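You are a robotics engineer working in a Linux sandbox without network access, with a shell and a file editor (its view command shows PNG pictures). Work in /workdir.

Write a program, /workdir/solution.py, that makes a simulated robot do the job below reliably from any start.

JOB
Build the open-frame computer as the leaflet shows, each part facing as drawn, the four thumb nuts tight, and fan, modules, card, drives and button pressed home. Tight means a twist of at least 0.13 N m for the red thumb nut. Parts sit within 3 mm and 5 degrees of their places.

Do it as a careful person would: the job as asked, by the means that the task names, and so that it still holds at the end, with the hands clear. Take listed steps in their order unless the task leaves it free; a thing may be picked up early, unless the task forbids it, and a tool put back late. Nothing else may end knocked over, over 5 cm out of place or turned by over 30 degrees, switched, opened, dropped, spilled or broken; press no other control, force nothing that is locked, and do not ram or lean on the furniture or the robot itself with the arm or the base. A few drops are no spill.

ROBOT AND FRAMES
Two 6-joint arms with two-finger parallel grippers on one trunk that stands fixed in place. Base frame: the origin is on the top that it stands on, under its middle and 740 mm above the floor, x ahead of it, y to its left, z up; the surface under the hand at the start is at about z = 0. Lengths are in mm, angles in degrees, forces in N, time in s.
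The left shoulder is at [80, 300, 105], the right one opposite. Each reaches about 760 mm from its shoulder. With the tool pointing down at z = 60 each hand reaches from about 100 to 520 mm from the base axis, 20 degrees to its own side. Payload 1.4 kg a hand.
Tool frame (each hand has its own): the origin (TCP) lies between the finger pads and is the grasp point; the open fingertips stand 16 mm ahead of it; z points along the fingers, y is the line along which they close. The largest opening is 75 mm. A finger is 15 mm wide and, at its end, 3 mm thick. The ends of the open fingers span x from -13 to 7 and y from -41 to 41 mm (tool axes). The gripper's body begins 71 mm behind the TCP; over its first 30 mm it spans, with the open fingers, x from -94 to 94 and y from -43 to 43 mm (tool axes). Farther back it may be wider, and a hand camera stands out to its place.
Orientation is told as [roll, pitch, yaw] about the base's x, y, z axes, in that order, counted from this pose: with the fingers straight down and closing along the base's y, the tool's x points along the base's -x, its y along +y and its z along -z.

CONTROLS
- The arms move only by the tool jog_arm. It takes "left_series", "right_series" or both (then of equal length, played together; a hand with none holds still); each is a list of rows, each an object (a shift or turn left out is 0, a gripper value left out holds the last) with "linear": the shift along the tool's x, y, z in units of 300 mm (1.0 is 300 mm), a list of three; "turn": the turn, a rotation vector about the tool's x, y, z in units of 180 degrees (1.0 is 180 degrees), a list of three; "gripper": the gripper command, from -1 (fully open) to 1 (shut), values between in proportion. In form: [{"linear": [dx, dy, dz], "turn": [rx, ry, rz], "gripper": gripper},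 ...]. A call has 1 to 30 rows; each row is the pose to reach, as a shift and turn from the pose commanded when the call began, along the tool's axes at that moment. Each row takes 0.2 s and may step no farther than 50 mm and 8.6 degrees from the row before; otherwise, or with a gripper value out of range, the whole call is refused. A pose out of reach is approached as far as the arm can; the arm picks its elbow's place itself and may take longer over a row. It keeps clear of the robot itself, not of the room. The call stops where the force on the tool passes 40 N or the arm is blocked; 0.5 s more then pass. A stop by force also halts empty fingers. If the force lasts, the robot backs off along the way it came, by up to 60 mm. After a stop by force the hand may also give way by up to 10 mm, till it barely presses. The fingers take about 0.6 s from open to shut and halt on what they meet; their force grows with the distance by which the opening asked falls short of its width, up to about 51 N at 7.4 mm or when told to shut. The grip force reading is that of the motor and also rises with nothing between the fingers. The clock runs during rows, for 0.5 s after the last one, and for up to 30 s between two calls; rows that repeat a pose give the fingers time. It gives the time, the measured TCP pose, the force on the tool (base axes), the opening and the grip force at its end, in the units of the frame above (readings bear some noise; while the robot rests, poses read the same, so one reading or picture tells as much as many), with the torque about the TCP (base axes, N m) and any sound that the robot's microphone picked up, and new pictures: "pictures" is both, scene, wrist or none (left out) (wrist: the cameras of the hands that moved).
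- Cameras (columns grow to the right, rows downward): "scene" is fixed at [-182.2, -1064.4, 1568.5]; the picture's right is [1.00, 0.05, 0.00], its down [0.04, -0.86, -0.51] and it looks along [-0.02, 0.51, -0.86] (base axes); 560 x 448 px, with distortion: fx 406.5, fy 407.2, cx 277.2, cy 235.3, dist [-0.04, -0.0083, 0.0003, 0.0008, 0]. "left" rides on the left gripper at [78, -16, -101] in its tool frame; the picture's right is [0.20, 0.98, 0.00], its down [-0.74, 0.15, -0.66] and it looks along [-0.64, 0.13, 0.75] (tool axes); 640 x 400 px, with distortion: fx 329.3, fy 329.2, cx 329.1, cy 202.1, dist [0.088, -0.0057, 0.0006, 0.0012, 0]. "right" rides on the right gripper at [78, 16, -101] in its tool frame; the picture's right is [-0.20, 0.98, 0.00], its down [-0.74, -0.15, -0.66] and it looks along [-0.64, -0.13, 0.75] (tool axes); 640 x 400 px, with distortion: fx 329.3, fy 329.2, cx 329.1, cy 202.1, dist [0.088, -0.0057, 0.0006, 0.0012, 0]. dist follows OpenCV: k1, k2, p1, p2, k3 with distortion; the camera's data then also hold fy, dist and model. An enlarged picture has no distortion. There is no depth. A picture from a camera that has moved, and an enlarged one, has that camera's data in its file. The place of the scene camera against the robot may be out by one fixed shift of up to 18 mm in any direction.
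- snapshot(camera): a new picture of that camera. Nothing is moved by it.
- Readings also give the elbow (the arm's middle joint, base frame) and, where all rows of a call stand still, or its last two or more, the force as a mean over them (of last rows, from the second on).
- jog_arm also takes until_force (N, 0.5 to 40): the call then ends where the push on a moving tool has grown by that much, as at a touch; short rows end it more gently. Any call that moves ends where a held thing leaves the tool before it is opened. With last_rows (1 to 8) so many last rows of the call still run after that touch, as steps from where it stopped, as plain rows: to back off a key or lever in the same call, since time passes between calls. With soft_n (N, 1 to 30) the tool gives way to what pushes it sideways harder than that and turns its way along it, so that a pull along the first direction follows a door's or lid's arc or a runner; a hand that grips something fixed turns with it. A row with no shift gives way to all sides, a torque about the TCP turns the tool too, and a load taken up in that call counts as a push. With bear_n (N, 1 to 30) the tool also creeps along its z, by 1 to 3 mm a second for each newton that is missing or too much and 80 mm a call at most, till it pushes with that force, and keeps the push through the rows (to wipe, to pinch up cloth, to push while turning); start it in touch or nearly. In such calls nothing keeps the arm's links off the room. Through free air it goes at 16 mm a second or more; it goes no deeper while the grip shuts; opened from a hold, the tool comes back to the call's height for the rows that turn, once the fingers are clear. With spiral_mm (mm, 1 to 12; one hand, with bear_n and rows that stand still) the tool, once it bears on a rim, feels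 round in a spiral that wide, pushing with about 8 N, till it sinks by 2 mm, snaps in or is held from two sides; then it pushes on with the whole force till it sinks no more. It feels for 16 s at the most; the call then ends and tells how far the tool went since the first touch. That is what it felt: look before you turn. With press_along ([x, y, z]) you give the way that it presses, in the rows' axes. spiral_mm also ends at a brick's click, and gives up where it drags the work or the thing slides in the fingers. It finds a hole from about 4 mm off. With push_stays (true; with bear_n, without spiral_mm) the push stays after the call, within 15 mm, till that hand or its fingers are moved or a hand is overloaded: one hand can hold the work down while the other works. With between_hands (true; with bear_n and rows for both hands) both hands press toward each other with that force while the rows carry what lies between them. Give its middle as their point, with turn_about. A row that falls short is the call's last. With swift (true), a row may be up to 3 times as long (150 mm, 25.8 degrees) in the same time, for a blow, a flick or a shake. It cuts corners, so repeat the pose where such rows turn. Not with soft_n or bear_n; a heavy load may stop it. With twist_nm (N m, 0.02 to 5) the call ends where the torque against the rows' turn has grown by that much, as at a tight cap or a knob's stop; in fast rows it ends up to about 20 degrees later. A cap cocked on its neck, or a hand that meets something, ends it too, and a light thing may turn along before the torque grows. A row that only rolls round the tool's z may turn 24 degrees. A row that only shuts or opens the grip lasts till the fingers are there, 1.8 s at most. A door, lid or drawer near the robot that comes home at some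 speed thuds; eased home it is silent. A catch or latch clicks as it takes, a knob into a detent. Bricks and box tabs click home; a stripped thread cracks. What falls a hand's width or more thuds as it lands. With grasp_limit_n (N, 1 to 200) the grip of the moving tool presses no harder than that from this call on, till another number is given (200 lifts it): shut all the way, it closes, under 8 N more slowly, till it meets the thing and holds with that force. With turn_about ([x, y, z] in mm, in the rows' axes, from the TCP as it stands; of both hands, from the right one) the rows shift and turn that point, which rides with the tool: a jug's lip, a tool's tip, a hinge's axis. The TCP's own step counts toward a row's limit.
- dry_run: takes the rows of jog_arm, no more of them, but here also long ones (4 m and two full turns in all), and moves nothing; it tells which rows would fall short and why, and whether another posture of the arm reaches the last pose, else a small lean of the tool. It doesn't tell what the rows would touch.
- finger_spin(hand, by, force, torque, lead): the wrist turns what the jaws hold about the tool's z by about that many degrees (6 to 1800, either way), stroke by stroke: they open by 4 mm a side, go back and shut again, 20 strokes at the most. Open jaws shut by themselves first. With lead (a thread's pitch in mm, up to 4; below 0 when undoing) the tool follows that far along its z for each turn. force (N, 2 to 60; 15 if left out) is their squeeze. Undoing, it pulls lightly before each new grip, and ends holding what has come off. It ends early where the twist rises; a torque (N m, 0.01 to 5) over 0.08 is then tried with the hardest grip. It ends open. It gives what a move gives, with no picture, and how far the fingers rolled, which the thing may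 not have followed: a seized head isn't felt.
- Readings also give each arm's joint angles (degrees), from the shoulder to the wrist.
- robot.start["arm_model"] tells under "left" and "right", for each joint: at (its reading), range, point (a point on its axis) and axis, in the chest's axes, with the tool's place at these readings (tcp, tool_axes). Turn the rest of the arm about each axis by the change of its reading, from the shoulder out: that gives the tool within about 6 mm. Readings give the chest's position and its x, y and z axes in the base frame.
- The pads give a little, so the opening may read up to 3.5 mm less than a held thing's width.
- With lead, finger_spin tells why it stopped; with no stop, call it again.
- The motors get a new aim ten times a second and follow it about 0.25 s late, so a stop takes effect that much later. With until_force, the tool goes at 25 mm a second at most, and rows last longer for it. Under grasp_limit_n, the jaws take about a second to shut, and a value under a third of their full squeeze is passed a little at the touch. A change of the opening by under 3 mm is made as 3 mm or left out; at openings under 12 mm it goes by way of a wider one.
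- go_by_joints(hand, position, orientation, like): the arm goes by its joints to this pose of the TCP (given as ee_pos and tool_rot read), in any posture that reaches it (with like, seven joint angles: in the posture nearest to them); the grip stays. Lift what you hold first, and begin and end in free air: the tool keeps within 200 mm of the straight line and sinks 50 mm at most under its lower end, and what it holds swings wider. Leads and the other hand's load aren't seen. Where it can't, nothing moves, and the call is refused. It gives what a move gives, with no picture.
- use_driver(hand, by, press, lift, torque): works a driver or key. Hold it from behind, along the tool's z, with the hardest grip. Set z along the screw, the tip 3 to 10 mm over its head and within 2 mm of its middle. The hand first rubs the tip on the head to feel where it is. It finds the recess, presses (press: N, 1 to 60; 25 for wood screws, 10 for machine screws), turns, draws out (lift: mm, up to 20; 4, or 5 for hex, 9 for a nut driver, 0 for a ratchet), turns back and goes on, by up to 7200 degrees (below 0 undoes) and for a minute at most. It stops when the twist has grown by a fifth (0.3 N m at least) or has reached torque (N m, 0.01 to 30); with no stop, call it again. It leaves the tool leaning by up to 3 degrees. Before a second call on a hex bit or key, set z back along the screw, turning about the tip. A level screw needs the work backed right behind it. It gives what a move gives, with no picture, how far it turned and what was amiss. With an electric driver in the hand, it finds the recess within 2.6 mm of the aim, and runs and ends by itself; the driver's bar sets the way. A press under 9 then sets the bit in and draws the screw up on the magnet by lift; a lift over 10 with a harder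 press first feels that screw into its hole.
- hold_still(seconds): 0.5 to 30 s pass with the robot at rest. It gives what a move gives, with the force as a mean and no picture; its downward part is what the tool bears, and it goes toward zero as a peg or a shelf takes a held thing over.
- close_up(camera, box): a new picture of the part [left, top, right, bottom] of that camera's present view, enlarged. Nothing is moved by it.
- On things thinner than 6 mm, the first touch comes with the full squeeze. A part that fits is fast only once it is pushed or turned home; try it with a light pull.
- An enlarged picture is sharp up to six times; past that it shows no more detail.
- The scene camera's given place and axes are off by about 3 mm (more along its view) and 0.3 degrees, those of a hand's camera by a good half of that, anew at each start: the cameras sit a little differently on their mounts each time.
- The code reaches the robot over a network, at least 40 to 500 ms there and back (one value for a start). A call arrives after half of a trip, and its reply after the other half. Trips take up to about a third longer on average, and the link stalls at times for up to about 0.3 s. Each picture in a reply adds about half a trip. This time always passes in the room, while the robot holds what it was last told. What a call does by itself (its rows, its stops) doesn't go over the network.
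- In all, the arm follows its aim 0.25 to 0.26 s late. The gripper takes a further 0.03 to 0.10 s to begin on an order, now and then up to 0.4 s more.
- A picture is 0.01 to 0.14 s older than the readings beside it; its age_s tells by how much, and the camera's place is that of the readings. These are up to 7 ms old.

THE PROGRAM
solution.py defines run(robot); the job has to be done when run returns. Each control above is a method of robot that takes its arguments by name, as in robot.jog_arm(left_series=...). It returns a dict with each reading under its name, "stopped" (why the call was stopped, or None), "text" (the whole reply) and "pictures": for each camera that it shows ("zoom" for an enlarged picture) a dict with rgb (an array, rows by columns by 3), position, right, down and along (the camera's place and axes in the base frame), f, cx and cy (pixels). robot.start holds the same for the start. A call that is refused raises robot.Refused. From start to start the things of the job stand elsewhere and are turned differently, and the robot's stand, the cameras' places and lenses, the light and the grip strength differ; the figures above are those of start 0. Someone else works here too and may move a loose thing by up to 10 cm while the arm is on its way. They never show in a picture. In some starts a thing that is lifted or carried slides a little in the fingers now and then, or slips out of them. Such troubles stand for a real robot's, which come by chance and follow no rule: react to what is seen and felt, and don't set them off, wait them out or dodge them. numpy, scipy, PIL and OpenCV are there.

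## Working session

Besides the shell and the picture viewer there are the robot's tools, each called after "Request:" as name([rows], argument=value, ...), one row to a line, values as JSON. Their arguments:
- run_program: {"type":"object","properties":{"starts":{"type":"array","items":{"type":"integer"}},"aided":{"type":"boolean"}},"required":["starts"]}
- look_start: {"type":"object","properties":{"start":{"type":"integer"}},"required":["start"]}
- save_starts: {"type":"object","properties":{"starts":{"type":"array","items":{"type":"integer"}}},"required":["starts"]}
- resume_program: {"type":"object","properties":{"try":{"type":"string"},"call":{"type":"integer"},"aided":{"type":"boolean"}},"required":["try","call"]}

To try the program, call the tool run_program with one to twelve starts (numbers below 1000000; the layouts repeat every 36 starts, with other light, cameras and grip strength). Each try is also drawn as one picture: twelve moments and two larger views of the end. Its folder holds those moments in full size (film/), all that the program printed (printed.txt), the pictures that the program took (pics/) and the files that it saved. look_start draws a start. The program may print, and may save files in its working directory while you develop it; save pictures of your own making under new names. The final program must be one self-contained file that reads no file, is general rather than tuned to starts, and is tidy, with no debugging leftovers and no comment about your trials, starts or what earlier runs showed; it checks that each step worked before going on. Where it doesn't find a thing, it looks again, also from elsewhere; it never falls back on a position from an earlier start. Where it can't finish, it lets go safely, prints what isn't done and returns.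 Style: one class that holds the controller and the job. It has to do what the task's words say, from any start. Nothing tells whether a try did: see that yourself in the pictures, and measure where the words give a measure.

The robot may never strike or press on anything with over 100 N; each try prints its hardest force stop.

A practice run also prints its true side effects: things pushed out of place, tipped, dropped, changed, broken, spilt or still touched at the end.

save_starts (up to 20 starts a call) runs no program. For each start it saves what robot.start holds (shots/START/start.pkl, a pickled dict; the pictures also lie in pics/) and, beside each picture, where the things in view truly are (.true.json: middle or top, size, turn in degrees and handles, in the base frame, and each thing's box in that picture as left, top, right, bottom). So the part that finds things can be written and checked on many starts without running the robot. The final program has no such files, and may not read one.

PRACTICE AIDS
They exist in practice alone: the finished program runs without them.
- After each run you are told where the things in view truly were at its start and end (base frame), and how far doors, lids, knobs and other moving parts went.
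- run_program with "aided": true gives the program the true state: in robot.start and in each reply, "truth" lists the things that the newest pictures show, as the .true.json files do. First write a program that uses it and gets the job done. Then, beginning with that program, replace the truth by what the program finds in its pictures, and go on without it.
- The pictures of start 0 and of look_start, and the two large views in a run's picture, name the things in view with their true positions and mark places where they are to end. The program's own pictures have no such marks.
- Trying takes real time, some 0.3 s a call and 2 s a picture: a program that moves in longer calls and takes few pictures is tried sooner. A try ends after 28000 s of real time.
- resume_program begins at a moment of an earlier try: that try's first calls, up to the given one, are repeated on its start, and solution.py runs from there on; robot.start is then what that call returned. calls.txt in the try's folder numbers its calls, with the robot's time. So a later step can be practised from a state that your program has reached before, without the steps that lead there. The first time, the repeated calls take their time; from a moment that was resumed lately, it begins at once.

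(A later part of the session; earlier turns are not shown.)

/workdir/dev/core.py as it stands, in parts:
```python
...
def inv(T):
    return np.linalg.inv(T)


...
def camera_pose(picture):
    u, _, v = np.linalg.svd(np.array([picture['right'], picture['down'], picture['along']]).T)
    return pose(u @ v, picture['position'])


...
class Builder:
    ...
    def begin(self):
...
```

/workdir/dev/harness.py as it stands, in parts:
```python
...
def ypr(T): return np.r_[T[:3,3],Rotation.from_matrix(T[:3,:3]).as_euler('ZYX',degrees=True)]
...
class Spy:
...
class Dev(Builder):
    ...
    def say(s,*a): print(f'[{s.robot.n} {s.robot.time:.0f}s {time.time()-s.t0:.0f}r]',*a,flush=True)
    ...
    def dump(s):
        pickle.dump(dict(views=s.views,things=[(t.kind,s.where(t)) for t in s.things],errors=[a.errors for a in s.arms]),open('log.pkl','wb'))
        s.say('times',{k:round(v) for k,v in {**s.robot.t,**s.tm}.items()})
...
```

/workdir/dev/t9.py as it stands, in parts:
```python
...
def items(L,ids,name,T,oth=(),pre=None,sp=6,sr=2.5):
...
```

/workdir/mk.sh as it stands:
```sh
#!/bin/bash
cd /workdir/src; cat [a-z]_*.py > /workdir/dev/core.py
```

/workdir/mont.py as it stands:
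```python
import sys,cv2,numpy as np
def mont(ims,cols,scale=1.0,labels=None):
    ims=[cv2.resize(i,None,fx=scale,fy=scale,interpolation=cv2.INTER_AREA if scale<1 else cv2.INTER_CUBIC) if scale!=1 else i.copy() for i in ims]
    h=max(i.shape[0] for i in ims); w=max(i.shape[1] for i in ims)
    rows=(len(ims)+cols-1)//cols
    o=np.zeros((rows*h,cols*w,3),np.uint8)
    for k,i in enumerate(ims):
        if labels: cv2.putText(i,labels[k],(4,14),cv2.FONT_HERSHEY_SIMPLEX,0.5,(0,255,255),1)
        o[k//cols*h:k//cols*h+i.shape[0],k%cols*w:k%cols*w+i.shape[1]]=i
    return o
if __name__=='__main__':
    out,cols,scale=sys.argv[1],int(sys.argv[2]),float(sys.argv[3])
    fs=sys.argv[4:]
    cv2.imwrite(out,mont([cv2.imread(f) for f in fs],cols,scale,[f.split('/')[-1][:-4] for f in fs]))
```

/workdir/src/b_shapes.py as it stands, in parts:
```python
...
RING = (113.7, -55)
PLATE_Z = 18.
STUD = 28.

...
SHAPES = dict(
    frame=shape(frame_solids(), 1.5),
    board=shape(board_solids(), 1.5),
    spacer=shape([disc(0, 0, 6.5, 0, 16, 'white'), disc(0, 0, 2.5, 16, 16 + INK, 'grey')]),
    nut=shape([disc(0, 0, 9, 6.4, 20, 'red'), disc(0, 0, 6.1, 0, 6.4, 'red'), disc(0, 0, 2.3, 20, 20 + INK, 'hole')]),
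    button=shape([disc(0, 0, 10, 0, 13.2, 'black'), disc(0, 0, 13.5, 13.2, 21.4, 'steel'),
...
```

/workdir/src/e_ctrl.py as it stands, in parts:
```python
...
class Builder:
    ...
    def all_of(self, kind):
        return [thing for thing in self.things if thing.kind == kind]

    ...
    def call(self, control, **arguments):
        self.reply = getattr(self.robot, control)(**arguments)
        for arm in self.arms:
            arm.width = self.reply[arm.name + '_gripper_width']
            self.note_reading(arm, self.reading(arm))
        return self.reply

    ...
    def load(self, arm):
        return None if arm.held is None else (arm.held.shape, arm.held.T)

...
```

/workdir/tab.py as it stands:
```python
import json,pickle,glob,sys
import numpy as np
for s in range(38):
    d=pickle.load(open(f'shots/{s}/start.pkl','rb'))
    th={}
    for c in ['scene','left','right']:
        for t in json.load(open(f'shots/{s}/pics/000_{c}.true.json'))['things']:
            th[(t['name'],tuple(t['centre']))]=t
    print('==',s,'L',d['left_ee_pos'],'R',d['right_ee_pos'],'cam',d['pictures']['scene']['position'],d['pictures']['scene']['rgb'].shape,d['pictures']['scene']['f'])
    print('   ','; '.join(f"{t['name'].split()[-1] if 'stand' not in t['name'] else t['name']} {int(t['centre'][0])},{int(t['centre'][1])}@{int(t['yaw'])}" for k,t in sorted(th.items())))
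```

```bash
cd /workdir; cat src/e_ctrl.py src/f_find.py
```

```text
OFFSET, GIVE, SAG, BASE, TOOL, DRIFT = (slice(k, k + 6) for k in range(0, 36, 6))
DRIFT_COV = spread(.45, .13)
RESTING = spread([25, 25, .3], [.15, .15, 10])


class Builder:
    """The controller and the job."""

    def __init__(self, robot):
        self.robot, self.reply = robot, robot.start
        self.rng = np.random.default_rng(0)
        self.cov = np.zeros((0, 0))
        self.things = []
        self.arms = [self.make_arm('left', 1), self.make_arm('right', -1)]

    # ------------------------------------------------------------ readings and estimates

    def make_arm(self, name, side):
        arm = Record(name=name, side=side, home=at(60, 300 * side, 105), errors=np.zeros(36), friction=FRICTION.copy(),
                     held=None, grip=None, shut=False, parked=False, synced=False, width=OPEN)
        arm.errors[GIVE] = [-.38, -.07, -.06, -.13, -.15, -.16]
        cov = np.diag(np.r_[1.5, 2, 2.5, 3, 2.5, 4, .06, .03, .03, .05, .04, .04, .01, .3, .5, .8, .5, 1, np.zeros(18)] ** 2)
        cov[BASE, BASE], cov[TOOL, TOOL], cov[DRIFT, DRIFT] = spread([8, 6, 4], [.6, 1, .4]), spread(.8, .3), DRIFT_COV
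        arm.states = self.add_states(cov)
        reading = self.reading(arm)
        arm.read = arm.cmd = posture(arm.home, reading)
        arm.mount = arm.told_mount = inv(reading) @ camera_pose(self.reply['pictures'][name])
        return arm

    def add_states(self, cov):
        n = len(self.cov)
        self.cov = np.pad(self.cov, (0, len(cov)))
        self.cov[n:, n:] = cov
        return slice(n, n + len(cov))

    def add_thing(self, kind, T, cov):
        thing = Record(kind=kind, shape=SHAPES[kind], T=T, holder=None, fitted=False, states=self.add_states(cov))
        self.things.append(thing)
        return thing

    def restart(self, thing, T, cov, holder=None):
        """Gives a thing a new pose, in the room or in a hand, and forgets what was known of it."""
        self.cov[thing.states] = self.cov[:, thing.states] = 0
        self.cov[thing.states, thing.states] = cov
        thing.T, thing.holder = T, holder

    def all_of(self, kind):
        return [thing for thing in self.things if thing.kind == kind]

    def reading(self, arm):
        return at(*self.reply[arm.name + '_ee_pos'], *self.reply[arm.name + '_tool_rot'][::-1]) @ DOWN

    def call(self, control, **arguments):
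        self.reply = getattr(self.robot, control)(**arguments)
        for arm in self.arms:
            arm.width = self.reply[arm.name + '_gripper_width']
            self.note_reading(arm, self.reading(arm))
        return self.reply

    def note_reading(self, arm, reading):
        """The part of an arm's error that no parameter explains is forgotten as the arm moves on."""
        read = posture(arm.home, reading)
        keep = np.exp(-np.abs(read - arm.read).sum() / 40)
        k = slice(arm.states.stop - 6, arm.states.stop)
        self.cov[k] *= keep
        self.cov[:, k] *= keep
        self.cov[k, k] += (1 - keep ** 2) * DRIFT_COV
        arm.errors[DRIFT] *= keep
        arm.read = read

    def lever(self, arm, q):
        """How hard the hand's weight pulls on each joint."""
        frames = chain(arm.home, q)
        return jacobian(frames, pose(p=apply(frames[6], (-35, 0, -110))))[2] / DEG / 300

    def joints(self, arm):
        x = arm.errors
        return arm.read + x[OFFSET] + x[GIVE] * (arm.cmd - arm.read) + x[SAG] * self.lever(arm, arm.read)

    def frames(self, arm, q):
        frames = chain(nudge(arm.home, arm.errors[BASE]), q)
        frames[..., 6, :, :] = frames[..., 6, :, :] @ nudge(EYE, arm.errors[TOOL] + arm.errors[DRIFT])
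        return frames

    def tool(self, arm):
        return self.frames(arm, self.joints(arm))[6]

    def solve(self, arm, tool):
        return posture(nudge(arm.home, arm.errors[BASE]), tool @ inv(nudge(EYE, arm.errors[TOOL] + arm.errors[DRIFT])))

    def where(self, thing):
        return thing.T if thing.holder is None else self.tool(thing.holder) @ thing.T

    def sensitivity(self, arm, T):
        """How a frame that rides on the arm's tool depends on all the states."""
        H = np.zeros((6, len(self.cov)))
        if arm is not None:
            frames = self.frames(arm, self.joints(arm))
            J, tool = jacobian(frames, T), adjoint(inv(T) @ frames[6])
            H[:, arm.states] = np.c_[J, J * (arm.cmd - arm.read), J * self.lever(arm, arm.read),
                                     adjoint(inv(T) @ arm.home), tool, tool]
        return H

    def correct(self, H, info, pull):
        """The Kalman update for a measurement given by its information matrix and vector."""
        gain = self.cov @ H.T @ inv(np.eye(len(H)) + info @ H @ self.cov @ H.T)
        change = gain @ pull
        self.cov -= gain @ info @ H @ self.cov
        self.cov = (self.cov + self.cov.T) / 2
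        for arm in self.arms:
            arm.errors += change[arm.states]
        for thing in self.things:
            thing.T = nudge(thing.T, change[thing.states])

    # ------------------------------------------------------------ looking

    def take(self, arm, point=None, size=60.):
        """A picture from the arm's camera; with a point, an enlarged one that is so many mm wide there."""
        if point is None:
            picture = self.robot.snapshot(camera=arm.name)['pictures'][arm.name]
        else:
            wide, X = self.robot.start['pictures'][arm.name], apply(inv(self.tool(arm) @ arm.mount), point)
            whole = np.array(wide['rgb'].shape[1::-1])
            half = whole / 2 * np.clip(wide['f'] * size / max(X[2], 1) / whole[0], 1 / 6, 1)
            slope = X[:2] / max(X[2], 1)
            middle = np.clip(wide['f'] * slope * (1 + wide['dist'][0] * slope @ slope) + [wide['cx'], wide['cy']],
                             half, whole - half)
            picture = self.robot.close_up(camera=arm.name, box=np.r_[middle - half, middle + half].tolist())['pictures']['zoom']
        self.note_reading(arm, camera_pose(picture) @ inv(arm.told_mount))
        view = make_view(picture)
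        view.arm, view.gripper = arm, gripper_shape(arm.width)
        view.up = (self.tool(arm) @ arm.mount)[2, :3]
        return view

    def scene(self, view, without=None):
        """All that is known, in the frame of the view's camera."""
        seen = inv(self.tool(view.arm) @ view.arm.mount)
        return ([(view.gripper, inv(view.arm.mount))]
                + [(thing.shape, seen @ self.where(thing)) for thing in self.things if thing is not without])

    def measure(self, view, thing, least=.33):
        """Fits a thing to a view, and learns from it if the fit is good. Returns the fit, or None if too little shows."""
        arm, W = view.arm, self.where(thing)
        H = self.sensitivity(thing.holder, W) - self.sensitivity(arm, W)
        H[:, thing.states] += np.eye(6)
        cov = H @ self.cov @ H.T + spread(.2, .1)
        found = fit(view, thing.shape, inv(self.tool(arm) @ arm.mount) @ W, cov, self.scene(view, thing), self.rng)
        if found is None or found.count < 20:
            return None
        found.good = found.score > least + 2 / found.count and found.surprise < 60
        if found.good:
            eye = apply(inv(found.M), (0, 0, 0))
            ray = np.r_[eye * norm(eye) * .3 / view.f / thing.shape.radius, 0, 0, 0]
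            floor = spread(.12, 10 / thing.shape.radius) + np.outer(ray, ray)
            soften = inv(np.eye(6) + found.info @ floor)
            self.correct(H, soften @ found.info, soften @ (found.info + inv(cov)) @ found.step)
        return found

    def look(self, arm, things, point=None, size=60.):
        view = self.take(arm, point, size)
        return [self.measure(view, thing) for thing in things]

    def calibrate_mount(self, arm):
        """Finds where the camera sits from the outline of the open fingers."""
        view = self.take(arm, apply(self.tool(arm), (0, 0, -4)), 115)
        found = fit(view, gripper_shape(arm.width, 1.), inv(arm.mount), spread(2, .1), [], self.rng)
        if found is not None and found.score > .4:
            arm.mount = inv(found.M)
        return found is not None and found.score > .4

    # ------------------------------------------------------------ room to move

    def slack(self, arm, q):
        """Degrees left to the nearest joint limit."""
        both = np.stack([q, q - arm.errors[OFFSET]])
        return np.nan_to_num(np.minimum(both - LOW, HIGH - both).min((0, -1)), nan=-99)

    def balls(self, arm, q, width, load=None):
        """Balls that fill the arm, its hand and a load (shape, pose in the hand), for each posture."""
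        frames = self.frames(arm, np.reshape(q, (-1, 6)))
        hand = hand_balls(width, arm.side)
        if load is not None:
            hand = np.r_[hand, np.insert(apply(load[1], load[0].hull), 3, 0, 1)]
        links = np.stack([(frames[:, link] @ np.r_[p, 1.])[:, :3] for link, p, _ in ARM_BALLS], 1)
        centres = np.concatenate([links, hand[:, :3] @ frames[:, 6, :3, :3].transpose(0, 2, 1) + frames[:, 6, None, :3, 3]], 1)
        return centres, np.r_[[r for _, _, r in ARM_BALLS], hand[:, 3]]

    def obstacles(self, arm, moved=(), other=None):
        """Boxes round all that the arm must not touch. moved: pairs of a thing and another pose for it, or None."""
        poses, halves = [[at(z=-50), at(-20, 0, 400)]], [[(2000, 2000, 50), (55, 55, 400)]]
        for each in self.arms:
            poses.append([each.home @ at(z=-55)])
            halves.append([(50, 50, 70)])
        for thing in self.things:
            T = next((T for one, T in moved if one is thing), None if thing.holder is arm else self.where(thing))
            if T is not None:
                poses.append(T @ thing.shape.box_poses)
                halves.append(thing.shape.box_halves)
        partner = self.partner(arm)
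        centres, radii = self.balls(partner, *(other or (self.joints(partner), partner.width)))
        return Record(poses=np.concatenate(poses), halves=np.concatenate(halves), centres=centres[0], radii=radii)

    def partner(self, arm):
        return self.arms[arm is self.arms[0]]

    def clearance(self, arm, q, width, room, load=None):
        """The narrowest gap between the arm and the obstacles, up to 30 mm, for each posture."""
        gaps = []
        centres, radii = self.balls(arm, q, width, load)
        R, n = room.poses[:, :3, :3], len(ARM_BALLS)
        origins = np.einsum('bi,bij->bj', room.poses[:, :3, 3], R)
        for points in centres:
            gap = min(30, (cdist(points[n:], points[:3]) - radii[n:, None] - radii[:3]).min(),
                      (cdist(points, room.centres) - radii[:, None] - room.radii).min())
            for group in (slice(1, n), slice(n, None)):
                X, r = points[group], radii[group]
                middle = X.mean(0)
                near = norm(np.maximum(np.abs(middle @ R - origins) - room.halves, 0)) < (norm(X - middle) + r).max() + gap
                if near.any():
                    outside = np.abs(X @ R[near] - origins[near, None]) - room.halves[near, None]
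                    gap = min(gap, (norm(np.maximum(outside, 0)) + np.minimum(outside.max(-1), 0) - r).min())
            gaps.append(gap)
        return np.array(gaps)

    def load(self, arm):
        return None if arm.held is None else (arm.held.shape, arm.held.T)

    def route(self, arm, goal, width):
        """Postures that lead to the goal with room to spare, or None."""
        start, room, load = self.joints(arm), self.obstacles(arm), self.load(arm)
        ends = self.frames(arm, np.array([start, goal]))[:, 6, :3, 3]
        tight = self.clearance(arm, [start, goal], width, room, load)

        def free(a, b, margin):
            q = np.linspace(a, b, int(np.abs((b - a) * [8, 8, 6, 4.5, 3.5, 2]).sum() / 14) + 2)
            away = cdist(self.frames(arm, q)[:, 6, :3, 3], ends)
            need = np.minimum((np.minimum(tight * .7, tight - 1.5) + .25 * away).min(1), margin)
            order = self.rng.permutation(len(q))
            return all((self.clearance(arm, q[k], width, room, load) >= need[k]).all()
                       for k in np.array_split(order, len(q) // 6 + 1))

        def raised(q):
            T = self.frames(arm, q)[6]
            lifted = self.solve(arm, at(z=self.rng.uniform(20, 110)) @ T)
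            if self.rng.random() < .5 or self.slack(arm, lifted) < 2:
                lifted = q + self.rng.uniform([-8, -35, -20, -30, -8, -15], [8, 0, 25, 10, 8, 15]) * self.rng.uniform(.2, 1.3)
            return np.clip(lifted, LOW + 8, HIGH - 8)

        for margin in (22, 14, 8):
            if free(start, goal, margin):
                return [goal]
            trees = [[[start]], [[goal]]]
            for attempt in range(70):
                grow, far = trees[attempt % 2], trees[1 - attempt % 2]
                branch = grow[self.rng.integers(len(grow)) if attempt > 12 else 0]
                q = raised(branch[-1] + (far[0][0] - branch[-1]) * self.rng.choice([0, 0, .5 * self.rng.random()]))
                if free(branch[-1], q, margin):
                    grow.append(branch + [q])
                    for twig in sorted(far, key=lambda twig: norm(twig[-1] - q))[:3]:
                        if free(q, twig[-1], margin):
                            path = grow[-1] + twig[::-1]
                            return (path[::-1] if attempt % 2 else path)[1:]
        return None

    # ------------------------------------------------------------ moving

    def drive(self, arm, commands, **options):
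        """Sends joint commands as rows. Returns whether all of them ran."""
        arm.parked, dense, last = False, [], arm.cmd
        for q in commands:
            step = between(*chain(arm.home, [last, q])[:, 6])
            dense += list(np.linspace(last, q, int(max(norm(step[:3]) / 45, norm(step[3:]) / DEG / 7.5)) + 2)[1:])
            last = q
        for k in range(0, len(dense), 30):
            origin = chain(arm.home, arm.cmd)[6]
            steps = [between(origin, T) for T in chain(arm.home, dense[k:k + 30])[:, 6]]
            rows = [dict(linear=(s[:3] / 300).tolist(), turn=(s[3:] / np.pi).tolist()) for s in steps]
            arm.cmd = dense[k:k + 30][-1]
            if self.call('jog_arm', **{arm.name + '_series': rows}, **options)['stopped']:
                arm.cmd, arm.synced = arm.read, False
                return False
        return True

    def sync(self, arm):
        """Makes the commanded pose known again; only in free air."""
        T = chain(arm.home, arm.cmd)[6]
        angles = Rotation.from_matrix((T @ DOWN)[:3, :3]).as_euler('xyz', degrees=True)
        self.call('go_by_joints', hand=arm.name, position=T[:3, 3].tolist(), orientation=angles.tolist())
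        arm.synced = True

    def set_fingers(self, arm, width, **options):
        value = float(np.clip(1 - 2 * width / OPEN, -1, 1))
        self.call('jog_arm', **{arm.name + '_series': [dict(gripper=value)]}, **options)

    def commands(self, arm, path):
        """The commands that drag the joints along a path against their friction."""
        q, cmd, x, out = self.joints(arm), arm.cmd, arm.errors, []
        for goal in path:
            going = np.abs(goal - q) > .08
            lag = np.where(goal > q, arm.friction[1], arm.friction[0])
            cmd = np.where(going, goal - x[OFFSET] - x[SAG] * self.lever(arm, goal) + (1 - x[GIVE]) * lag, cmd)
            q = np.where(going, goal, q)
            out.append(np.clip(cmd, LOW, HIGH))
        return out

    def follow(self, arm, postures, speed=28., rest=2):
        """Goes through postures at up to so many mm a row, slowly at both ends."""
        knots = np.array([self.joints(arm)] + list(postures))
        fine = np.concatenate([np.linspace(a, b, 12, endpoint=False) for a, b in zip(knots, knots[1:])] + [knots[-1:]])
        tools = chain(arm.home, fine)[:, 6]
        strides = np.maximum(norm(np.diff(tools[:, :3, 3], axis=0)), 3.5 * norm(np.diff(tools[:, :3, :3], axis=0).reshape(-1, 9)) / DEG)
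        along, marks = np.r_[0, np.cumsum(strides + 1e-6)], [0.]
        while marks[-1] < along[-1]:
            marks.append(marks[-1] + min(speed, 6 + .7 * marks[-1], 2.5 + .4 * (along[-1] - marks[-1])))
        path = np.stack([np.interp(marks[1:], along, column) for column in fine.T], 1)
        commands = self.commands(arm, path)
        return self.drive(arm, commands + commands[-1:] * rest)

    def slide(self, arm, goal, speed=8., rest=2):
        """Takes the tool straight to a pose."""
        T = self.tool(arm)
        step = between(T, goal)
        q = self.solve(arm, np.array([nudge(T, step * u) for u in np.linspace(0, 1, int(norm(step[:3]) / 8) + 2)[1:]]))
        q = q[np.cumprod(self.slack(arm, q) > -3) > 0]
        return len(q) > 0 and self.follow(arm, q, speed, rest)

    def travel(self, arm, goal, width=None):
        """Takes the arm to a posture by a free way."""
        if not arm.synced:
            self.sync(arm)
        path = self.route(arm, goal, max(arm.width, width or 0))
        return path is not None and self.follow(arm, path)

    def settle(self, arm, T, goal, allowed, tries=8):
        """Small moves of the fewest joints till the frame T on the tool is at the goal, to within what is allowed
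        along and about its axes (mm, degrees)."""
        allowed = np.array(allowed) * [1, 1, 1, DEG, DEG, DEG]
        subsets = np.array(list(itertools.product((0, 1), repeat=6))[1:])
        for attempt in range(tries + 1):
            frames = self.frames(arm, self.joints(arm))
            error = between(frames[6] @ T, goal) / allowed
            if np.abs(error).max() < 1 or attempt == tries:
                return np.abs(error).max() < 1
            J = jacobian(frames, frames[6] @ T) / allowed[:, None] * subsets[:, None]
            moves = np.linalg.solve(J.transpose(0, 2, 1) @ J + .1 * np.eye(6), (error @ J)[..., None])
            cost = (((J @ moves)[..., 0] - error) ** 2).sum(1) + .1 ** 2 * (J ** 2).sum((1, 2))
            move, lag, before = moves[cost.argmin(), :, 0], arm.cmd - arm.read, arm.read
            edge = np.where(move > 0, arm.friction[1], arm.friction[0])
            taut = lag / edge > .75
            cmd = arm.cmd + move + np.where(taut | (move == 0), 0, .9 * edge - lag)
            if not self.drive(arm, [np.clip(cmd, LOW, HIGH)] * 3):
                return False
            slid = (arm.read - before) * np.sign(move) > .2
            for j in np.flatnonzero(slid):
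                row = int(move[j] > 0)
                arm.friction[row, j] += .3 * (np.clip((arm.cmd - arm.read)[j] / FRICTION[row, j], .4, 2) * FRICTION[row, j] - arm.friction[row, j])

    def park(self, arm):
        if not arm.parked:
            arm.parked = self.travel(arm, np.array([45. * arm.side, -14, 0, 80, 0, 0]))

    # ------------------------------------------------------------ finding the parts

    def survey(self, arm, roll):
        """Sweeps the camera over the arm's half of the table."""
        swings = np.arange(-100, 101, 28.5) * arm.side * np.sign(roll)
        for swing in swings:
            T = arm.home @ at(yaw=swing) @ at(285 - 45 * (abs(swing) > 60), 0, 75, 0, -16) @ at(yaw=roll * arm.side) @ DOWN
            if self.travel(arm, self.solve(arm, T)):
                self.discover(self.take(arm))

    def begin(self):
        for arm in self.arms:
            self.sync(arm)
            self.calibrate_mount(arm)
            self.slide(arm, at(-50, 0, 45) @ self.tool(arm), 15)
            self.set_fingers(arm, 0)
            self.park(arm)
        for arm in self.arms:
            for roll in (-85, 85):
                self.survey(arm, roll)
            self.park(arm)
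```

```bash
cd /workdir; cat dev/harness.py see.py solution.py; python tab.py | head -50; ls runs shots
```

```text
import sys,time,pickle,os
sys.path.insert(0,'/workdir/dev')
import core
from core import *
np.set_printoptions(precision=2,suppress=True,linewidth=220)
NAMES={'open frame':('frame',PLATE_Z-23),'green motherboard':('board',21.6-36),'white spacer':('spacer',-8),'red thumb nut':('nut',-10),'start button':('button',-12),'cpu chip':('chip',-2),
 'heat sink':('sink',-18),'heat sink fan':('fan',-8),'ram module':('module',-17),'graphics card':('card',-38),'solid-state drive':('drive',-50),'chip stand':('chip_stand',-7),
 'module stand':('module_stand',-5),'card stand':('card_stand',-8),'drive stand':('drive_stand',-11),'computer leaflet':('leaflet',-133)}
def tpose(t):
    k,dz=NAMES[t['name']];c=t['centre'];return k,at(c[0],c[1],c[2]+dz,t['yaw'])
def ypr(T): return np.r_[T[:3,3],Rotation.from_matrix(T[:3,:3]).as_euler('ZYX',degrees=True)]
def dd(s): return np.r_[s[:3],s[3:]/DEG]
def overlay(view,items,others,s=1.):
    o=(255*(view.rgb[...,::-1]/255.)**.75).astype(np.uint8);o=cv2.resize(o,None,fx=s,fy=s,interpolation=cv2.INTER_CUBIC) if s!=1 else o.copy()
    for m,M in items:
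        e=visible_edges(view,m,M,[x for x in others if not np.allclose(x[1],M,atol=4) or x[0] is not m],900)
        if not len(e.u): continue
        off,q=edge_candidates(view,e,3,.8,3);good=(q*(np.abs(off)<1.3)).max(1)>.3
        for u,g in zip(e.u,good): cv2.circle(o,tuple(np.round(((u+.5)*s-.5)*8).astype(int)),6,(0,255,255) if g else (255,0,255),-1,cv2.LINE_AA,3)
    return o
class Spy:
    def __init__(s,r): s.r=r;s.start=r.start;s.Refused=r.Refused;s.truth=r.start.get('truth');s.n=0;s.t={};s.time=0
    def __getattr__(s,name):
        f=getattr(s.r,name)
        def g(**k):
            t=time.time();o=f(**k);s.n+=1;s.t[name]=s.t.get(name,0)+time.time()-t;s.time=o.get('time',s.time)
            if o.get('pictures'): s.truth=o.get('truth')
            if o.get('stopped'): print('  STOP',s.n,name,o['stopped'])
            for l in o.get('text','').split('\n'):
                if l and not l.startswith(('time','left_','right_','chest','stopped')) and not o.get('pictures'): print('  #',s.n,l[:300])
            return o
        return g
class Dev(Builder):
    cheat=False;verbose=0
    def __init__(s,robot):
        s.views=[];s.t0=time.time();s.tm={};super().__init__(Spy(robot))
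    def say(s,*a): print(f'[{s.robot.n} {s.robot.time:.0f}s {time.time()-s.t0:.0f}r]',*a,flush=True)
    def take(s,arm,point=None,size=60.):
        v=super().take(arm,point,size);v.no=len(s.views);v.truth=s.robot.truth
        s.views.append(dict(jpg=cv2.imencode('.png',v.rgb)[1],f=v.f,centre=v.centre,valid=np.packbits(v.valid),arm=arm.name,width=arm.width,mount=arm.mount,read=arm.read,cmd=arm.cmd,up=v.up,call=s.robot.n,truth=v.truth,fits=[],
            camera=s.tool(arm)@arm.mount,things=[(t.kind,s.where(t)) for t in s.things]))
        return v
    def measure(s,view,thing,*a,**k):
        t=time.time();prior=inv(s.tool(view.arm)@view.arm.mount)@s.where(thing);f=super().measure(view,thing,*a,**k);s.tm['fit']=s.tm.get('fit',0)+time.time()-t
        r=s.views[view.no];r['camera']=s.tool(view.arm)@view.arm.mount;r['things']=[(t.kind,s.where(t)) for t in s.things]
        if f is not None:
            r['fits'].append((thing.kind,f.M,float(f.score),bool(f.good),prior))
            if s.verbose>1 or (s.verbose and not f.good): print(f'    v{view.no} {thing.kind} score {f.score:.2f} n {f.count:.0f} sur {f.surprise:.0f} step',dd(f.step),'' if f.good else 'BAD')
        return f
    def route(s,*a,**k):
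        t=time.time();p=super().route(*a,**k);s.tm['route']=s.tm.get('route',0)+time.time()-t
        if p is None: s.say('NO ROUTE',a[0].name,s.joints(a[0]),a[1])
        return p
    def discover(s,view,*a,**k):
        if not s.cheat: return super().discover(view,*a,**k)
        for t in view.truth or []:
            if t['name'] not in NAMES: continue
            k,T=tpose(t)
            if not any(o.kind==k and norm(o.T[:2,3]-T[:2,3])<15 for o in s.things):
                s.add_thing(k,T,spread([1,1,3 if k=='frame' else .3],[3,.3,1] if k=='module' else [.15,2 if k=='card' else .15,1]) if k!='leaflet' else spread(10,3))
        for t in sorted(s.things,key=lambda t:-t.shape.radius):
            if t.kind!='leaflet': s.measure(view,t)
    def truth_of(s,kind): return [tpose(t)[1] for t in s.robot.truth or [] if t['name'] in NAMES and NAMES[t['name']][0]==kind]
    def dump(s):
        pickle.dump(dict(views=s.views,things=[(t.kind,s.where(t)) for t in s.things],errors=[a.errors for a in s.arms]),open('log.pkl','wb'))
        s.say('times',{k:round(v) for k,v in {**s.robot.t,**s.tm}.items()})
def load_view(r):
    rgb=cv2.imdecode(r['jpg'],1);v=Record(rgb=rgb,f=r['f'],centre=r['centre'],valid=np.unpackbits(r['valid'])[:rgb.size//3].reshape(rgb.shape[:2])>0,blurred={},up=r['up'])
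    v.gripper=gripper_shape(r['width']);v.scene=[(v.gripper,inv(r['mount']))]+[(SHAPES[k],inv(r['camera'])@T) for k,T in r['things']];return v
# see.py RUN cols scale ids...  (ids: n, a-b; 'c' prefix picks by call range; plain=1 env hides overlay)
import sys,glob;sys.path.insert(0,'/workdir/dev')
from harness import *
from mont import mont
D=pickle.load(open(glob.glob('/workdir/runs/'+sys.argv[1]+'*')[0]+'/log.pkl','rb'));ids=[];V=D['views']
for a in sys.argv[4:]:
    if a[0]=='c': lo,hi=map(int,a[1:].split('-'));ids+=[i for i,r in enumerate(V) if lo<=r['call']<=hi]
    elif a[0]=='-': ids+=list(range(len(V)))[int(a):]
    else: ids+=list(range(int(a.split('-')[0]),int(a.split('-')[-1])+1))
ims=[];lab=[]
for i in ids:
    r=V[i];v=load_view(r);items=[(SHAPES[f[0]],f[1]) for f in r['fits']] if not os.environ.get('all') else v.scene[1:]
    ims.append(np.ascontiguousarray(overlay(v,[] if os.environ.get('plain') else items,v.scene)[::-1,::-1]));lab.append(f"{i} c{r['call']} {r['arm'][0]} "+' '.join(f"{f[0][:4]}{f[2]:.2f}{'' if f[3] else '!'}" for f in r['fits'][:5]))
cv2.imwrite('/tmp/m.png',mont(ims,int(sys.argv[2]),float(sys.argv[3]),lab))
import sys; sys.path.insert(0,'/workdir/dev')
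from harness import *
def run(robot):
    b=Dev(robot);b.cheat=True;b.verbose=0
    try:
        b.begin()
        for a in b.arms: print(a.name,a.errors.reshape(6,6)[[0,1,2]].ravel(),dd(a.errors[BASE]),dd(a.errors[TOOL]),(inv(a.mount)@a.told_mount)[:3,3])
        print(len(b.things),ypr(b.all_of('frame')[0].T))
    finally: b.dump()
== 0 L [398.2, 293.1, 121.7] R [187.4, -631.0, 116.8] cam [ -182.2 -1064.4  1568.5] (448, 560, 3) 406.5
    card stand 189,-757@-68; chip 336,-502@-59; drive stand 430,222@-104; card 185,-756@-68; motherboard 292,39@-90; sink 328,-620@-84; fan 91,90@33; frame 342,-252@-88; module 528,7@-65; module 562,24@-65; nut 432,-557@-86; nut 473,-615@-132; drive 425,202@-104; drive 435,241@-104; button 134,-496@-113; spacer 194,-620@-143
== 1 L [187.1, 630.7, 107.0] R [398.3, -294.8, 121.3] cam [-327.5 1654.3 1488.9] (448, 560, 3) 336.3
    card stand 210,-307@-61; leaflet 608,84@-95; drive stand 445,649@-96; card 207,-308@-61; motherboard 293,508@-91; sink 234,-87@-96; fan 255,705@-70; module stand 530,451@-64; frame 313,190@-90; module 513,443@-64; module 547,459@-64; nut 367,-199@108; nut 453,-246@94; drive 443,629@-96; drive 447,669@-96; spacer 419,-171@-85
== 2 L [397.3, 293.6, 113.0] R [252.1, -482.9, 122.4] cam [ -490.3 -1067.1  1432.1] (448, 560, 3) 367.4
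    card stand 352,-575@-101; chip 332,-303@-78; drive stand 337,446@-103; card 350,-573@-101; motherboard 269,232@-96; fan 195,391@96; module stand 431,220@-83; frame 312,-70@-89; module 413,217@-83; module 450,222@-83; nut 272,-469@168; nut 402,-298@-14; drive 333,426@-103; drive 341,465@-103; spacer 360,-368@-134; spacer 382,-470@-137
== 3 L [187.3, 628.8, 106.4] R [397.7, -294.4, 121.7] cam [ -674.9 -1690.   1559.9] (448, 560, 3) 494.3
    card stand 217,-358@-65; drive stand 331,624@-93; card 214,-358@-65; motherboard 304,453@-86; sink 500,-249@39; fan 152,670@-136; module stand 475,474@-106; frame 344,149@-96; module 457,480@-106; module 493,469@-106; nut 388,-125@-69; drive 328,600@-93; drive 332,643@-93; button 483,-77@-94
== 4 L [398.6, 293.8, 112.5] R [398.6, -293.3, 120.9] cam [-1266.6  -565.5  1496.3] (448, 560, 3) 337.8
    card stand 352,-346@-57; chip stand 223,-102@-92; leaflet 569,122@-92; chip 223,-102@-92; drive stand 233,645@-76; card 349,-347@-57; motherboard 265,454@-92; sink 470,-229@-6; fan 519,620@-13; module stand 423,441@-87; frame 260,148@-94; module 404,440@-87; module 441,442@-87; nut 426,159@64; drive 228,664@-76; drive 238,626@-76
== 5 L [397.9, 293.5, 124.2] R [86.5, -639.5, 121.3] cam [ -615.  -1126.7  1519.4] (448, 560, 3) 354.9
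    chip 413,-510@-79; drive stand 376,244@-90; card 376,-772@-107; motherboard 317,60@-89; sink 241,-526@-69; fan 149,183@-13; frame 333,-254@-101; module 435,45@-90; module 473,45@-90; nut 266,-642@-66; nut 340,-614@7; nut 435,-616@17; drive 376,224@-90; drive 376,264@-90; button 102,-640@-147; spacer 152,-536@118
== 6 L [398.3, 293.4, 113.7] R [398.2, -293.3, 122.0] cam [ -573.5 -1760.8  1011.8] (448, 560, 3) 438.9
    chip stand 347,-258@-112; chip 347,-258@-112; card 379,-528@-101; motherboard 311,243@-93; sink 161,-395@-78; fan 228,422@24; module stand 516,249@-83; frame 249,12@-179; module 497,247@-83; module 534,252@-83; nut 366,-339@-150; nut 419,-239@32; nut 445,-399@75; drive 352,437@-113; drive 368,473@-113; button 320,-618@118
== 7 L [397.0, 293.9, 112.8] R [399.3, -293.6, 121.2] cam [ -949.  -1208.3  1539.7] (448, 560, 3) 403.2
    card stand 414,-394@-125; leaflet 625,32@-91; card 412,-392@-125; motherboard 310,387@-88; sink 427,-256@-167; fan 114,480@-70; module stand 555,358@-69; frame 313,90@-90; module 537,351@-69; module 573,365@-69; drive 297,570@-112; drive 312,607@-112; button 427,-154@178; spacer 443,173@-28
== 8 L [187.7, 629.9, 103.1] R [398.5, -293.6, 121.2] cam [-541.8 -855.7 1423.7] (448, 560, 3) 378.6
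    card stand 210,-263@-56; chip stand 266,-40@-92; chip 266,-40@-92; drive stand 374,665@-106; card 207,-264@-56; motherboard 268,484@-94; sink 445,-70@83; fan 516,693@173; module stand 530,477@-104; frame 347,186@-90; module 511,481@-104; module 548,472@-104; nut 232,-395@72; drive 368,646@-106; drive 379,685@-106; button 500,347@5
== 9 L [398.9, 293.8, 113.3] R [398.3, -294.1, 121.9] cam [-626.5 1525.  1336.8] (448, 560, 3) 326.4
    chip stand 335,-283@-91; chip 335,-283@-91; drive stand 338,468@-78; card 276,-576@-117; motherboard 299,255@-91; sink 382,-461@173; fan 469,439@143; module stand 465,260@-105; frame 311,-62@-92; module 447,265@-105; module 483,255@-105; nut 440,-300@-112; drive 334,487@-78; drive 343,448@-78; spacer 412,-362@95; spacer 485,-377@161
== 10 L [397.9, 292.6, 112.8] R [398.5, -293.9, 121.4] cam [-1439.   -518.3  1398.6] (448, 560, 3) 346.6
    chip 356,-124@-80; card 234,-365@-61; motherboard 312,395@-90; sink 106,-125@62; fan 156,396@162; module stand 482,418@-77; frame 313,90@-90; module 464,413@-77; module 501,422@-77; nut 474,-137@-85; drive 355,562@-97; drive 360,601@-97; button 387,-213@166; spacer 441,-87@-65; spacer 478,-85@-11; spacer 491,106@-80
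== 11 L [397.9, 293.6, 105.2] R [399.1, -293.8, 121.5] cam [-1675.   1615.6   821.4] (448, 560, 3) 335.7
    card stand 349,-269@-106; leaflet 628,135@-90; drive stand 417,694@-83; card 346,-267@-106; motherboard 306,480@-90; sink 258,-21@99; fan 250,673@67; module stand 529,476@-54; frame 320,222@-3; module 514,465@-54; module 545,488@-54; drive 415,713@-83; drive 419,674@-83
== 12 L [398.4, 292.6, 113.1] R [398.5, -294.1, 121.8] cam [-1014.3  1810.6  1262.6] (448, 560, 3) 350.8
    card stand 231,-247@-86; leaflet 633,315@-90; drive stand 422,717@-93; card 228,-246@-86; motherboard 251,546@-95; sink 477,-124@153; fan 103,690@-95; module stand 421,566@-76; frame 320,246@-90; module 403,561@-76; module 440,570@-76; nut 446,95@118; drive 421,697@-93; drive 423,737@-93; button 464,341@33; spacer 492,74@-99
== 13 L [397.4, 292.6, 115.8] R [398.5, -293.8, 123.3] cam [-1541.5  -561.4  1223.6] (448, 560, 3) 338.0
    card stand 201,-371@-118; chip stand 388,-155@-67; leaflet 604,66@-94; chip 388,-155@-67; drive stand 422,586@-101; card 199,-369@-118; motherboard 307,399@-92; sink 367,-302@-74; fan 162,424@-135; module stand 451,405@-92; frame 349,84@-86; module 432,405@-92; module 470,404@-92; drive 418,566@-101; drive 426,606@-101; spacer 488,-184@37
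== 14 L [398.8, 293.0, 135.5] R [398.6, -293.9, 121.2] cam [-1193.8  -901.4  1419.5] (448, 560, 3) 344.0
    chip stand 300,-371@-96; leaflet 625,-222@-90; chip 300,-371@-96; drive stand 371,333@-115; card 311,-639@-90; motherboard 280,140@-92; sink 379,-505@-70; frame 300,-124@-16; module 518,127@-57; module 549,148@-57; nut 438,-368@68; nut 456,-297@120; drive 363,315@-115; drive 380,351@-115; spacer 371,-367@149; spacer 519,-491@45
== 15 L [397.8, 293.3, 114.5] R [398.4, -294.2, 123.0] cam [-1336.3  1385.4  1505.4] (448, 560, 3) 283.0
    card stand 222,-328@-89; leaflet 516,166@-89; drive stand 202,672@-82; card 219,-326@-89; motherboard 180,504@-89; sink 278,-182@-71; fan 221,782@-164; module stand 353,540@-79; frame 220,209@-89; module 335,536@-79; module 372,543@-79; nut 355,233@91; nut 482,-96@-173; drive 199,692@-82; drive 205,653@-82
== 16 L [398.1, 292.3, 113.0] R [398.0, -294.1, 121.9] cam [-1162.5  -818.8  1165.2] (448, 560, 3) 339.6
    card stand 353,-245@-59; chip stand 280,-9@-67; leaflet 630,245@-89; chip 280,-9@-67; card 350,-245@-59; motherboard 303,545@-90; sink 454,-25@-90; fan 156,491@-37; module stand 450,480@-85; frame 259,224@91; module 431,478@-85; module 469,481@-85; nut 407,322@-62; drive 313,732@-93; drive 315,772@-93; button 226,-79@-68
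== 17 L [397.5, 293.4, 112.5] R [399.0, -293.5, 121.2] cam [ -654.5 -1009.5  1154. ] (448, 560, 3) 361.1
    card stand 315,-229@-91; leaflet 603,245@-90; chip 279,-4@-69; card 312,-228@-91; motherboard 309,550@-90; sink 485,-80@-148; fan 85,626@-82; module stand 487,551@-95; frame 335,245@-86; module 468,553@-95; module 506,550@-95; nut 396,-350@116; nut 458,-233@174; drive 342,779@-72; drive 354,741@-72; button 147,177@-83
== 18 L [397.4, 292.9, 105.5] R [399.4, -293.5, 123.6] cam [-1554.7 -1239.4  1305.7] (448, 560, 3) 395.1
    chip stand 388,-273@-54; chip 388,-273@-54; card 341,-525@-94; motherboard 286,256@-88; sink 111,-91@105; fan 549,385@19; frame 310,-45@-92; module 444,238@-87; module 482,240@-87; nut 429,-445@-129; nut 536,-320@28; drive 312,421@-108; drive 324,459@-108; button 96,-417@140; spacer 374,-461@85; spacer 469,-325@53
== 19 L [398.2, 293.1, 113.3] R [206.4, -516.0, 121.8] cam [-1563.6  -915.9  1075.9] (448, 560, 3) 331.3
    card stand 313,-530@-90; chip 362,-308@-125; card 310,-529@-90; motherboard 303,249@-92; sink 430,-410@16; fan 134,137@-171; frame 315,-47@-88; module 534,221@-76; module 571,229@-76; nut 292,-380@55; nut 297,-425@-92; nut 442,-510@-20; drive 375,451@-82; drive 381,411@-82; spacer 200,-492@22; spacer 382,-629@89
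== 20 L [187.6, 630.4, 107.4] R [397.6, -294.1, 121.4] cam [-1274.3  -625.5  1373.3] (448, 560, 3) 341.4
    card stand 205,-352@-110; chip stand 461,36@-61; chip 461,36@-61; drive stand 372,632@-105; card 203,-350@-110; motherboard 304,451@-93; sink 256,-192@160; fan 24,462@124; module stand 527,448@-72; frame 328,206@-8; module 509,442@-72; module 545,454@-72; drive 367,613@-105; drive 377,651@-105; spacer 429,-116@-172; spacer 435,-364@-79
== 21 L [396.8, 293.0, 113.5] R [398.4, -293.5, 121.4] cam [-1424.1  -741.8  1272.3] (448, 560, 3) 335.3
    card stand 283,-469@-117; drive stand 416,546@-111; card 280,-466@-117; motherboard 305,353@-89; fan 272,607@88; module stand 546,325@-121; frame 304,52@-88; module 529,335@-121; module 562,315@-121; nut 389,-319@-37; nut 393,-204@-73; drive 409,527@-111; drive 423,565@-111; button 483,-120@91; spacer 415,-162@138; spacer 496,-165@57
== 22 L [397.6, 292.7, 112.3] R [399.2, -293.5, 121.3] cam [-1673.  -1347.1  1543.7] (448, 560, 3) 451.8
    card stand 427,-333@-79; chip stand 373,-69@-98; leaflet 632,110@-90; chip 373,-69@-98; drive stand 280,640@-111; card 424,-333@-79; motherboard 304,451@-93; sink 476,-227@166; fan 386,642@84; module stand 473,431@-94; frame 322,157@-90; module 455,432@-94; module 492,430@-94; drive 273,622@-111; drive 287,659@-111; button 438,-104@87
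== 23 L [397.5, 293.1, 112.7] R [397.8, -294.3, 121.6] cam [-1239.9 -1052.6  1297.1] (448, 560, 3) 346.8
    chip stand 302,-368@-118; chip 302,-368@-118; drive stand 451,313@-87; card 202,-659@-126; motherboard 273,143@-89; sink 500,-461@-174; fan 253,383@62; frame 331,-147@-92; module 424,132@-76; module 461,142@-76; nut 442,-394@-87; drive 450,336@-87; drive 452,293@-87; button 397,-404@-176; spacer 392,-355@112; spacer 500,-277@86
== 24 L [397.5, 294.2, 112.1] R [397.5, -293.3, 121.0] cam [-1222.1  -827.3  1154.9] (448, 560, 3) 337.5
    card stand 305,-337@-76; chip stand 416,-68@-68; leaflet 611,113@-89; chip 416,-68@-68; drive stand 423,652@-104; card 302,-336@-76; motherboard 303,445@-90; fan 167,610@-93; module stand 463,445@-78; frame 292,157@-89; module 444,440@-78; module 481,449@-78; nut 433,104@-19; drive 418,633@-104; drive 428,672@-104; button 452,-306@116
runs:
002_start1
004_start0
005_start25
006_start4
007_start0
007_start26
007_start36
008_start21
009_start21
010_start21

shots:
0
1
10
11
12
13
14
15
16
17
18
19
2
20
21
22
23
24
25
26
27
28
29
3
30
31
32
33
34
35
36
37
4
5
6
7
8
9
```

```bash
cd /workdir; ls runs/010_start21 runs/010_start21/* | head -40; ls start0 start0/pics; cat runs/010_start21/calls.txt | head -12; python - <<'E'
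import json
d=json.load(open('/workdir/shots/21/pics/000_scene.true.json'))
print(json.dumps(d)[:2500])
E
```

```text
runs/010_start21/calls.txt
runs/010_start21/film.png
runs/010_start21/log.pkl
runs/010_start21/printed.txt
runs/010_start21/solution.py

runs/010_start21:
calls.txt
film
film.png
log.pkl
pics
printed.txt
solution.py

runs/010_start21/film:
00_0s.png
01_17s.png
02_31s.png
03_46s.png
04_63s.png
05_77s.png
06_84s.png
07_98s.png
08_112s.png
09_128s.png
10_147s.png
11_164s.png

runs/010_start21/pics:
000_left.json
000_left.png
000_right.json
000_right.png
000_scene.json
000_scene.png
002_zoom.json
002_zoom.png
008_zoom.json
008_zoom.png
start0:
pics

start0/pics:
000_left.json
000_left.png
000_right.json
000_right.png
000_scene.json
000_scene.png
1 0.8 s go_by_joints
2 0.8 s close_up
3 3.4 s jog_arm
4 4.6 s jog_arm
5 8.4 s jog_arm
6 9.1 s go_by_joints
7 9.2 s close_up
8 11.7 s jog_arm
9 13.3 s jog_arm
10 17.1 s jog_arm
11 20.7 s jog_arm
12 20.7 s snapshot
{"time_s": 0.0, "things": [{"name": "open frame", "centre": [304.0, 52.0, 23.0], "size": [336.0, 196.0, 46.0], "yaw": -88.0, "tilt": 0, "foot_top_z": [0.0, 46.0], "box": [377, 226, 440, 263]}, {"name": "green motherboard", "centre": [305.0, 353.0, 36.0], "size": [203.0, 170.0, 32.0], "yaw": -89.0, "tilt": 0, "foot_top_z": [20.0, 52.0], "box": [351, 214, 385, 234]}, {"name": "white spacer", "centre": [496.0, -165.0, 8.0], "size": [13.0, 13.0, 16.0], "yaw": 57.0, "tilt": 0, "foot_top_z": [0.0, 16.0]}, {"name": "white spacer", "centre": [415.0, -162.0, 8.0], "size": [13.0, 13.0, 16.0], "yaw": 138.0, "tilt": 0, "foot_top_z": [0.0, 16.0]}, {"name": "red thumb nut", "centre": [393.0, -204.0, 10.0], "size": [18.0, 18.0, 20.0], "yaw": -73.0, "tilt": 0, "foot_top_z": [0.0, 20.0]}, {"name": "red thumb nut", "centre":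 [389.0, -319.0, 10.0], "size": [18.0, 18.0, 20.0], "yaw": -37.0, "tilt": 0, "foot_top_z": [0.0, 20.0]}, {"name": "heat sink fan", "centre": [272.0, 607.0, 8.0], "size": [56.0, 56.0, 15.0], "yaw": 88.0, "tilt": 0, "foot_top_z": [0.0, 15.0], "box": [333, 208, 344, 215]}, {"name": "ram module", "centre": [529.0, 335.0, 21.0], "size": [133.0, 7.0, 34.0], "yaw": -121.0, "tilt": 4, "foot_top_z": [4.0, 38.0]}, {"name": "ram module", "centre": [562.0, 315.0, 21.0], "size": [133.0, 7.0, 34.0], "yaw": -121.0, "tilt": 4, "foot_top_z": [4.0, 38.0], "box": [392, 206, 401, 218]}, {"name": "graphics card", "centre": [280.0, -466.0, 42.0], "size": [18.0, 144.0, 76.0], "yaw": -117.0, "tilt": 2, "foot_top_z": [4.0, 80.0], "box": [477, 276, 506, 292]}, {"name": "solid-state drive", "centre": [409.0, 527.0, 54.0], "size": [7.0, 70.0, 100.0], "yaw": -111.0, "tilt": 0, "foot_top_z": [4.0, 104.0], "box": [355, 198, 363, 209]}, {"name": "solid-state drive", "centre": [423.0, 565.0, 54.0], "size": [7.0, 70.0, 100.0], "yaw": -111.0, "tilt": 0, "foot_top_z": [4.0, 104.0], "box": [352, 195, 362, 206]}, {"name": "start button", "centre": [483.0, -120.0, 12.0], "size": [27.0, 27.0, 24.0], "yaw": 91.0, "tilt": 0, "foot_top_z": [0.0, 24.0]}, {"name": "module stand", "centre": [546.0, 325.0, 5.0], "size": [152.0, 70.0, 10.0], "yaw": -121.0, "tilt": 0, "foot_top_z": [0.0, 11.0], "box": [391, 209, 403, 222]}, {"name": "card stand", "centre": [283.0, -469.0, 8.0], "size": [60.0, 120.0, 15.0], "yaw": -117.0, "tilt": 0, "foot_top_z": [0.0, 15.0], "box": [476, 287, 503, 297]}, {"name": "drive stand", "centre": [416.0, 546.0, 11.0], "size": [80.0, 90.0, 22.0], "yaw": -111.0, "tilt": 0, "foot_
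```

View /workdir/start0/pics/000_scene.png

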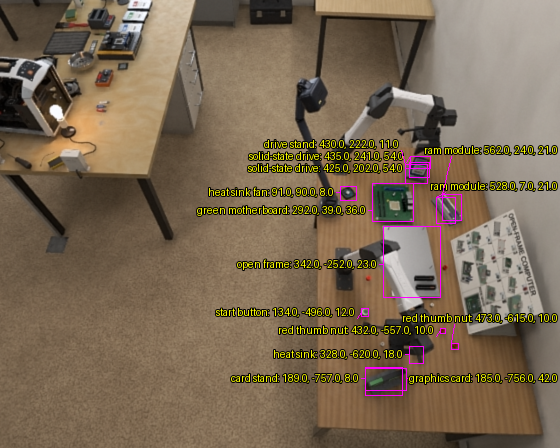

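```bash
cd /workdir; python - <<'E'
import re
p='src/b_shapes.py';s=open(p).read()
s=s.replace("PLATE_Z = 18.\nSTUD = 28.","PLATE_Z = 15.5\nSTUD = 30.5")
open(p,'w').write(s)
p='src/e_ctrl.py';s=open(p).read()
s=s.replace("""        arm.mount = arm.told_mount = inv(reading) @ camera_pose(self.reply['pictures'][name])
""","""        arm.lens = self.reply['pictures'][name]
        arm.mount = arm.told_mount = inv(reading) @ camera_pose(arm.lens)
""")
s=s.replace("wide, X = self.robot.start['pictures'][arm.name], apply","wide, X = arm.lens, apply")
s=s.replace("holder=None, fitted=False, states","holder=None, placed=False, states")
open(p,'w').write(s)

p='dev/harness.py';s=open(p).read()
s=s.replace("if l and not l.startswith(('time','left_','right_','chest','stopped')) and not o.get('pictures'): print('  #',s.n,l[:300])",
"if l and not l.startswith(('time','left_','right_','chest','stopped')) and 'joints allow a turn' not in l and not o.get('pictures'): print('  #',s.n,l[:400])")
s=s.replace("s.views=[];s.t0","s.views=[];s.calls=[];s.t0")
s=s.replace("    def take(s,arm","""    def call(s,control,**k):
        o=super().call(control,**k)
        s.calls.append(dict(n=s.robot.n,control=control,stopped=o.get('stopped'),opts={a:b for a,b in k.items() if 'series' not in a},arms=[dict(cmd=a.cmd,read=a.read,synced=a.synced,F=o[a.name+'_force'],M=o[a.name+'_ft_torque'],w=a.width,held=a.held and a.held.kind,moved=a.name+'_series' in k) for a in s.arms]))
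        return o
    def checkpoint(s,name):
        d={k:v for k,v in s.__dict__.items() if k not in('robot','views','calls','t0','tm','reply')}
        d['reply']={k:v for k,v in s.reply.items() if k!='pictures'};d['n']=s.robot.n;d['time']=s.robot.time
        pickle.dump(d,open(f'ck_{s.robot.n}.pkl','wb'));s.say('CHECKPOINT',name)
    @classmethod
    def restore(c,robot,run,n):
        import glob
        s=c.__new__(c);d=pickle.load(open(glob.glob(f'/workdir/runs/{run}*')[0]+f'/ck_{n}.pkl','rb'));s.robot=Spy(robot);s.robot.n=d.pop('n');s.robot.time=d.pop('time')
        s.__dict__.update(d);s.views=[];s.calls=[];s.t0=time.time();s.tm={}
        for t in s.things: t.shape=SHAPES[t.kind]
        return s
    def take(s,arm""")
s=s.replace("pickle.dump(dict(views=s.views,","pickle.dump(dict(views=s.views,calls=s.calls,")
open(p,'w').write(s)
E
./mk.sh
cat > solution.py <<'E'
import sys; sys.path.insert(0,'/workdir/dev')
from harness import *
def run(robot):
    b=Dev(robot);b.cheat=True;b.verbose=0
    try:
        b.begin()
        print(len(b.things),ypr(b.all_of('frame')[0].T), sorted(t.kind for t in b.things))
        b.checkpoint('survey')
    finally: b.dump()
E
```

```text
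(no output)
```

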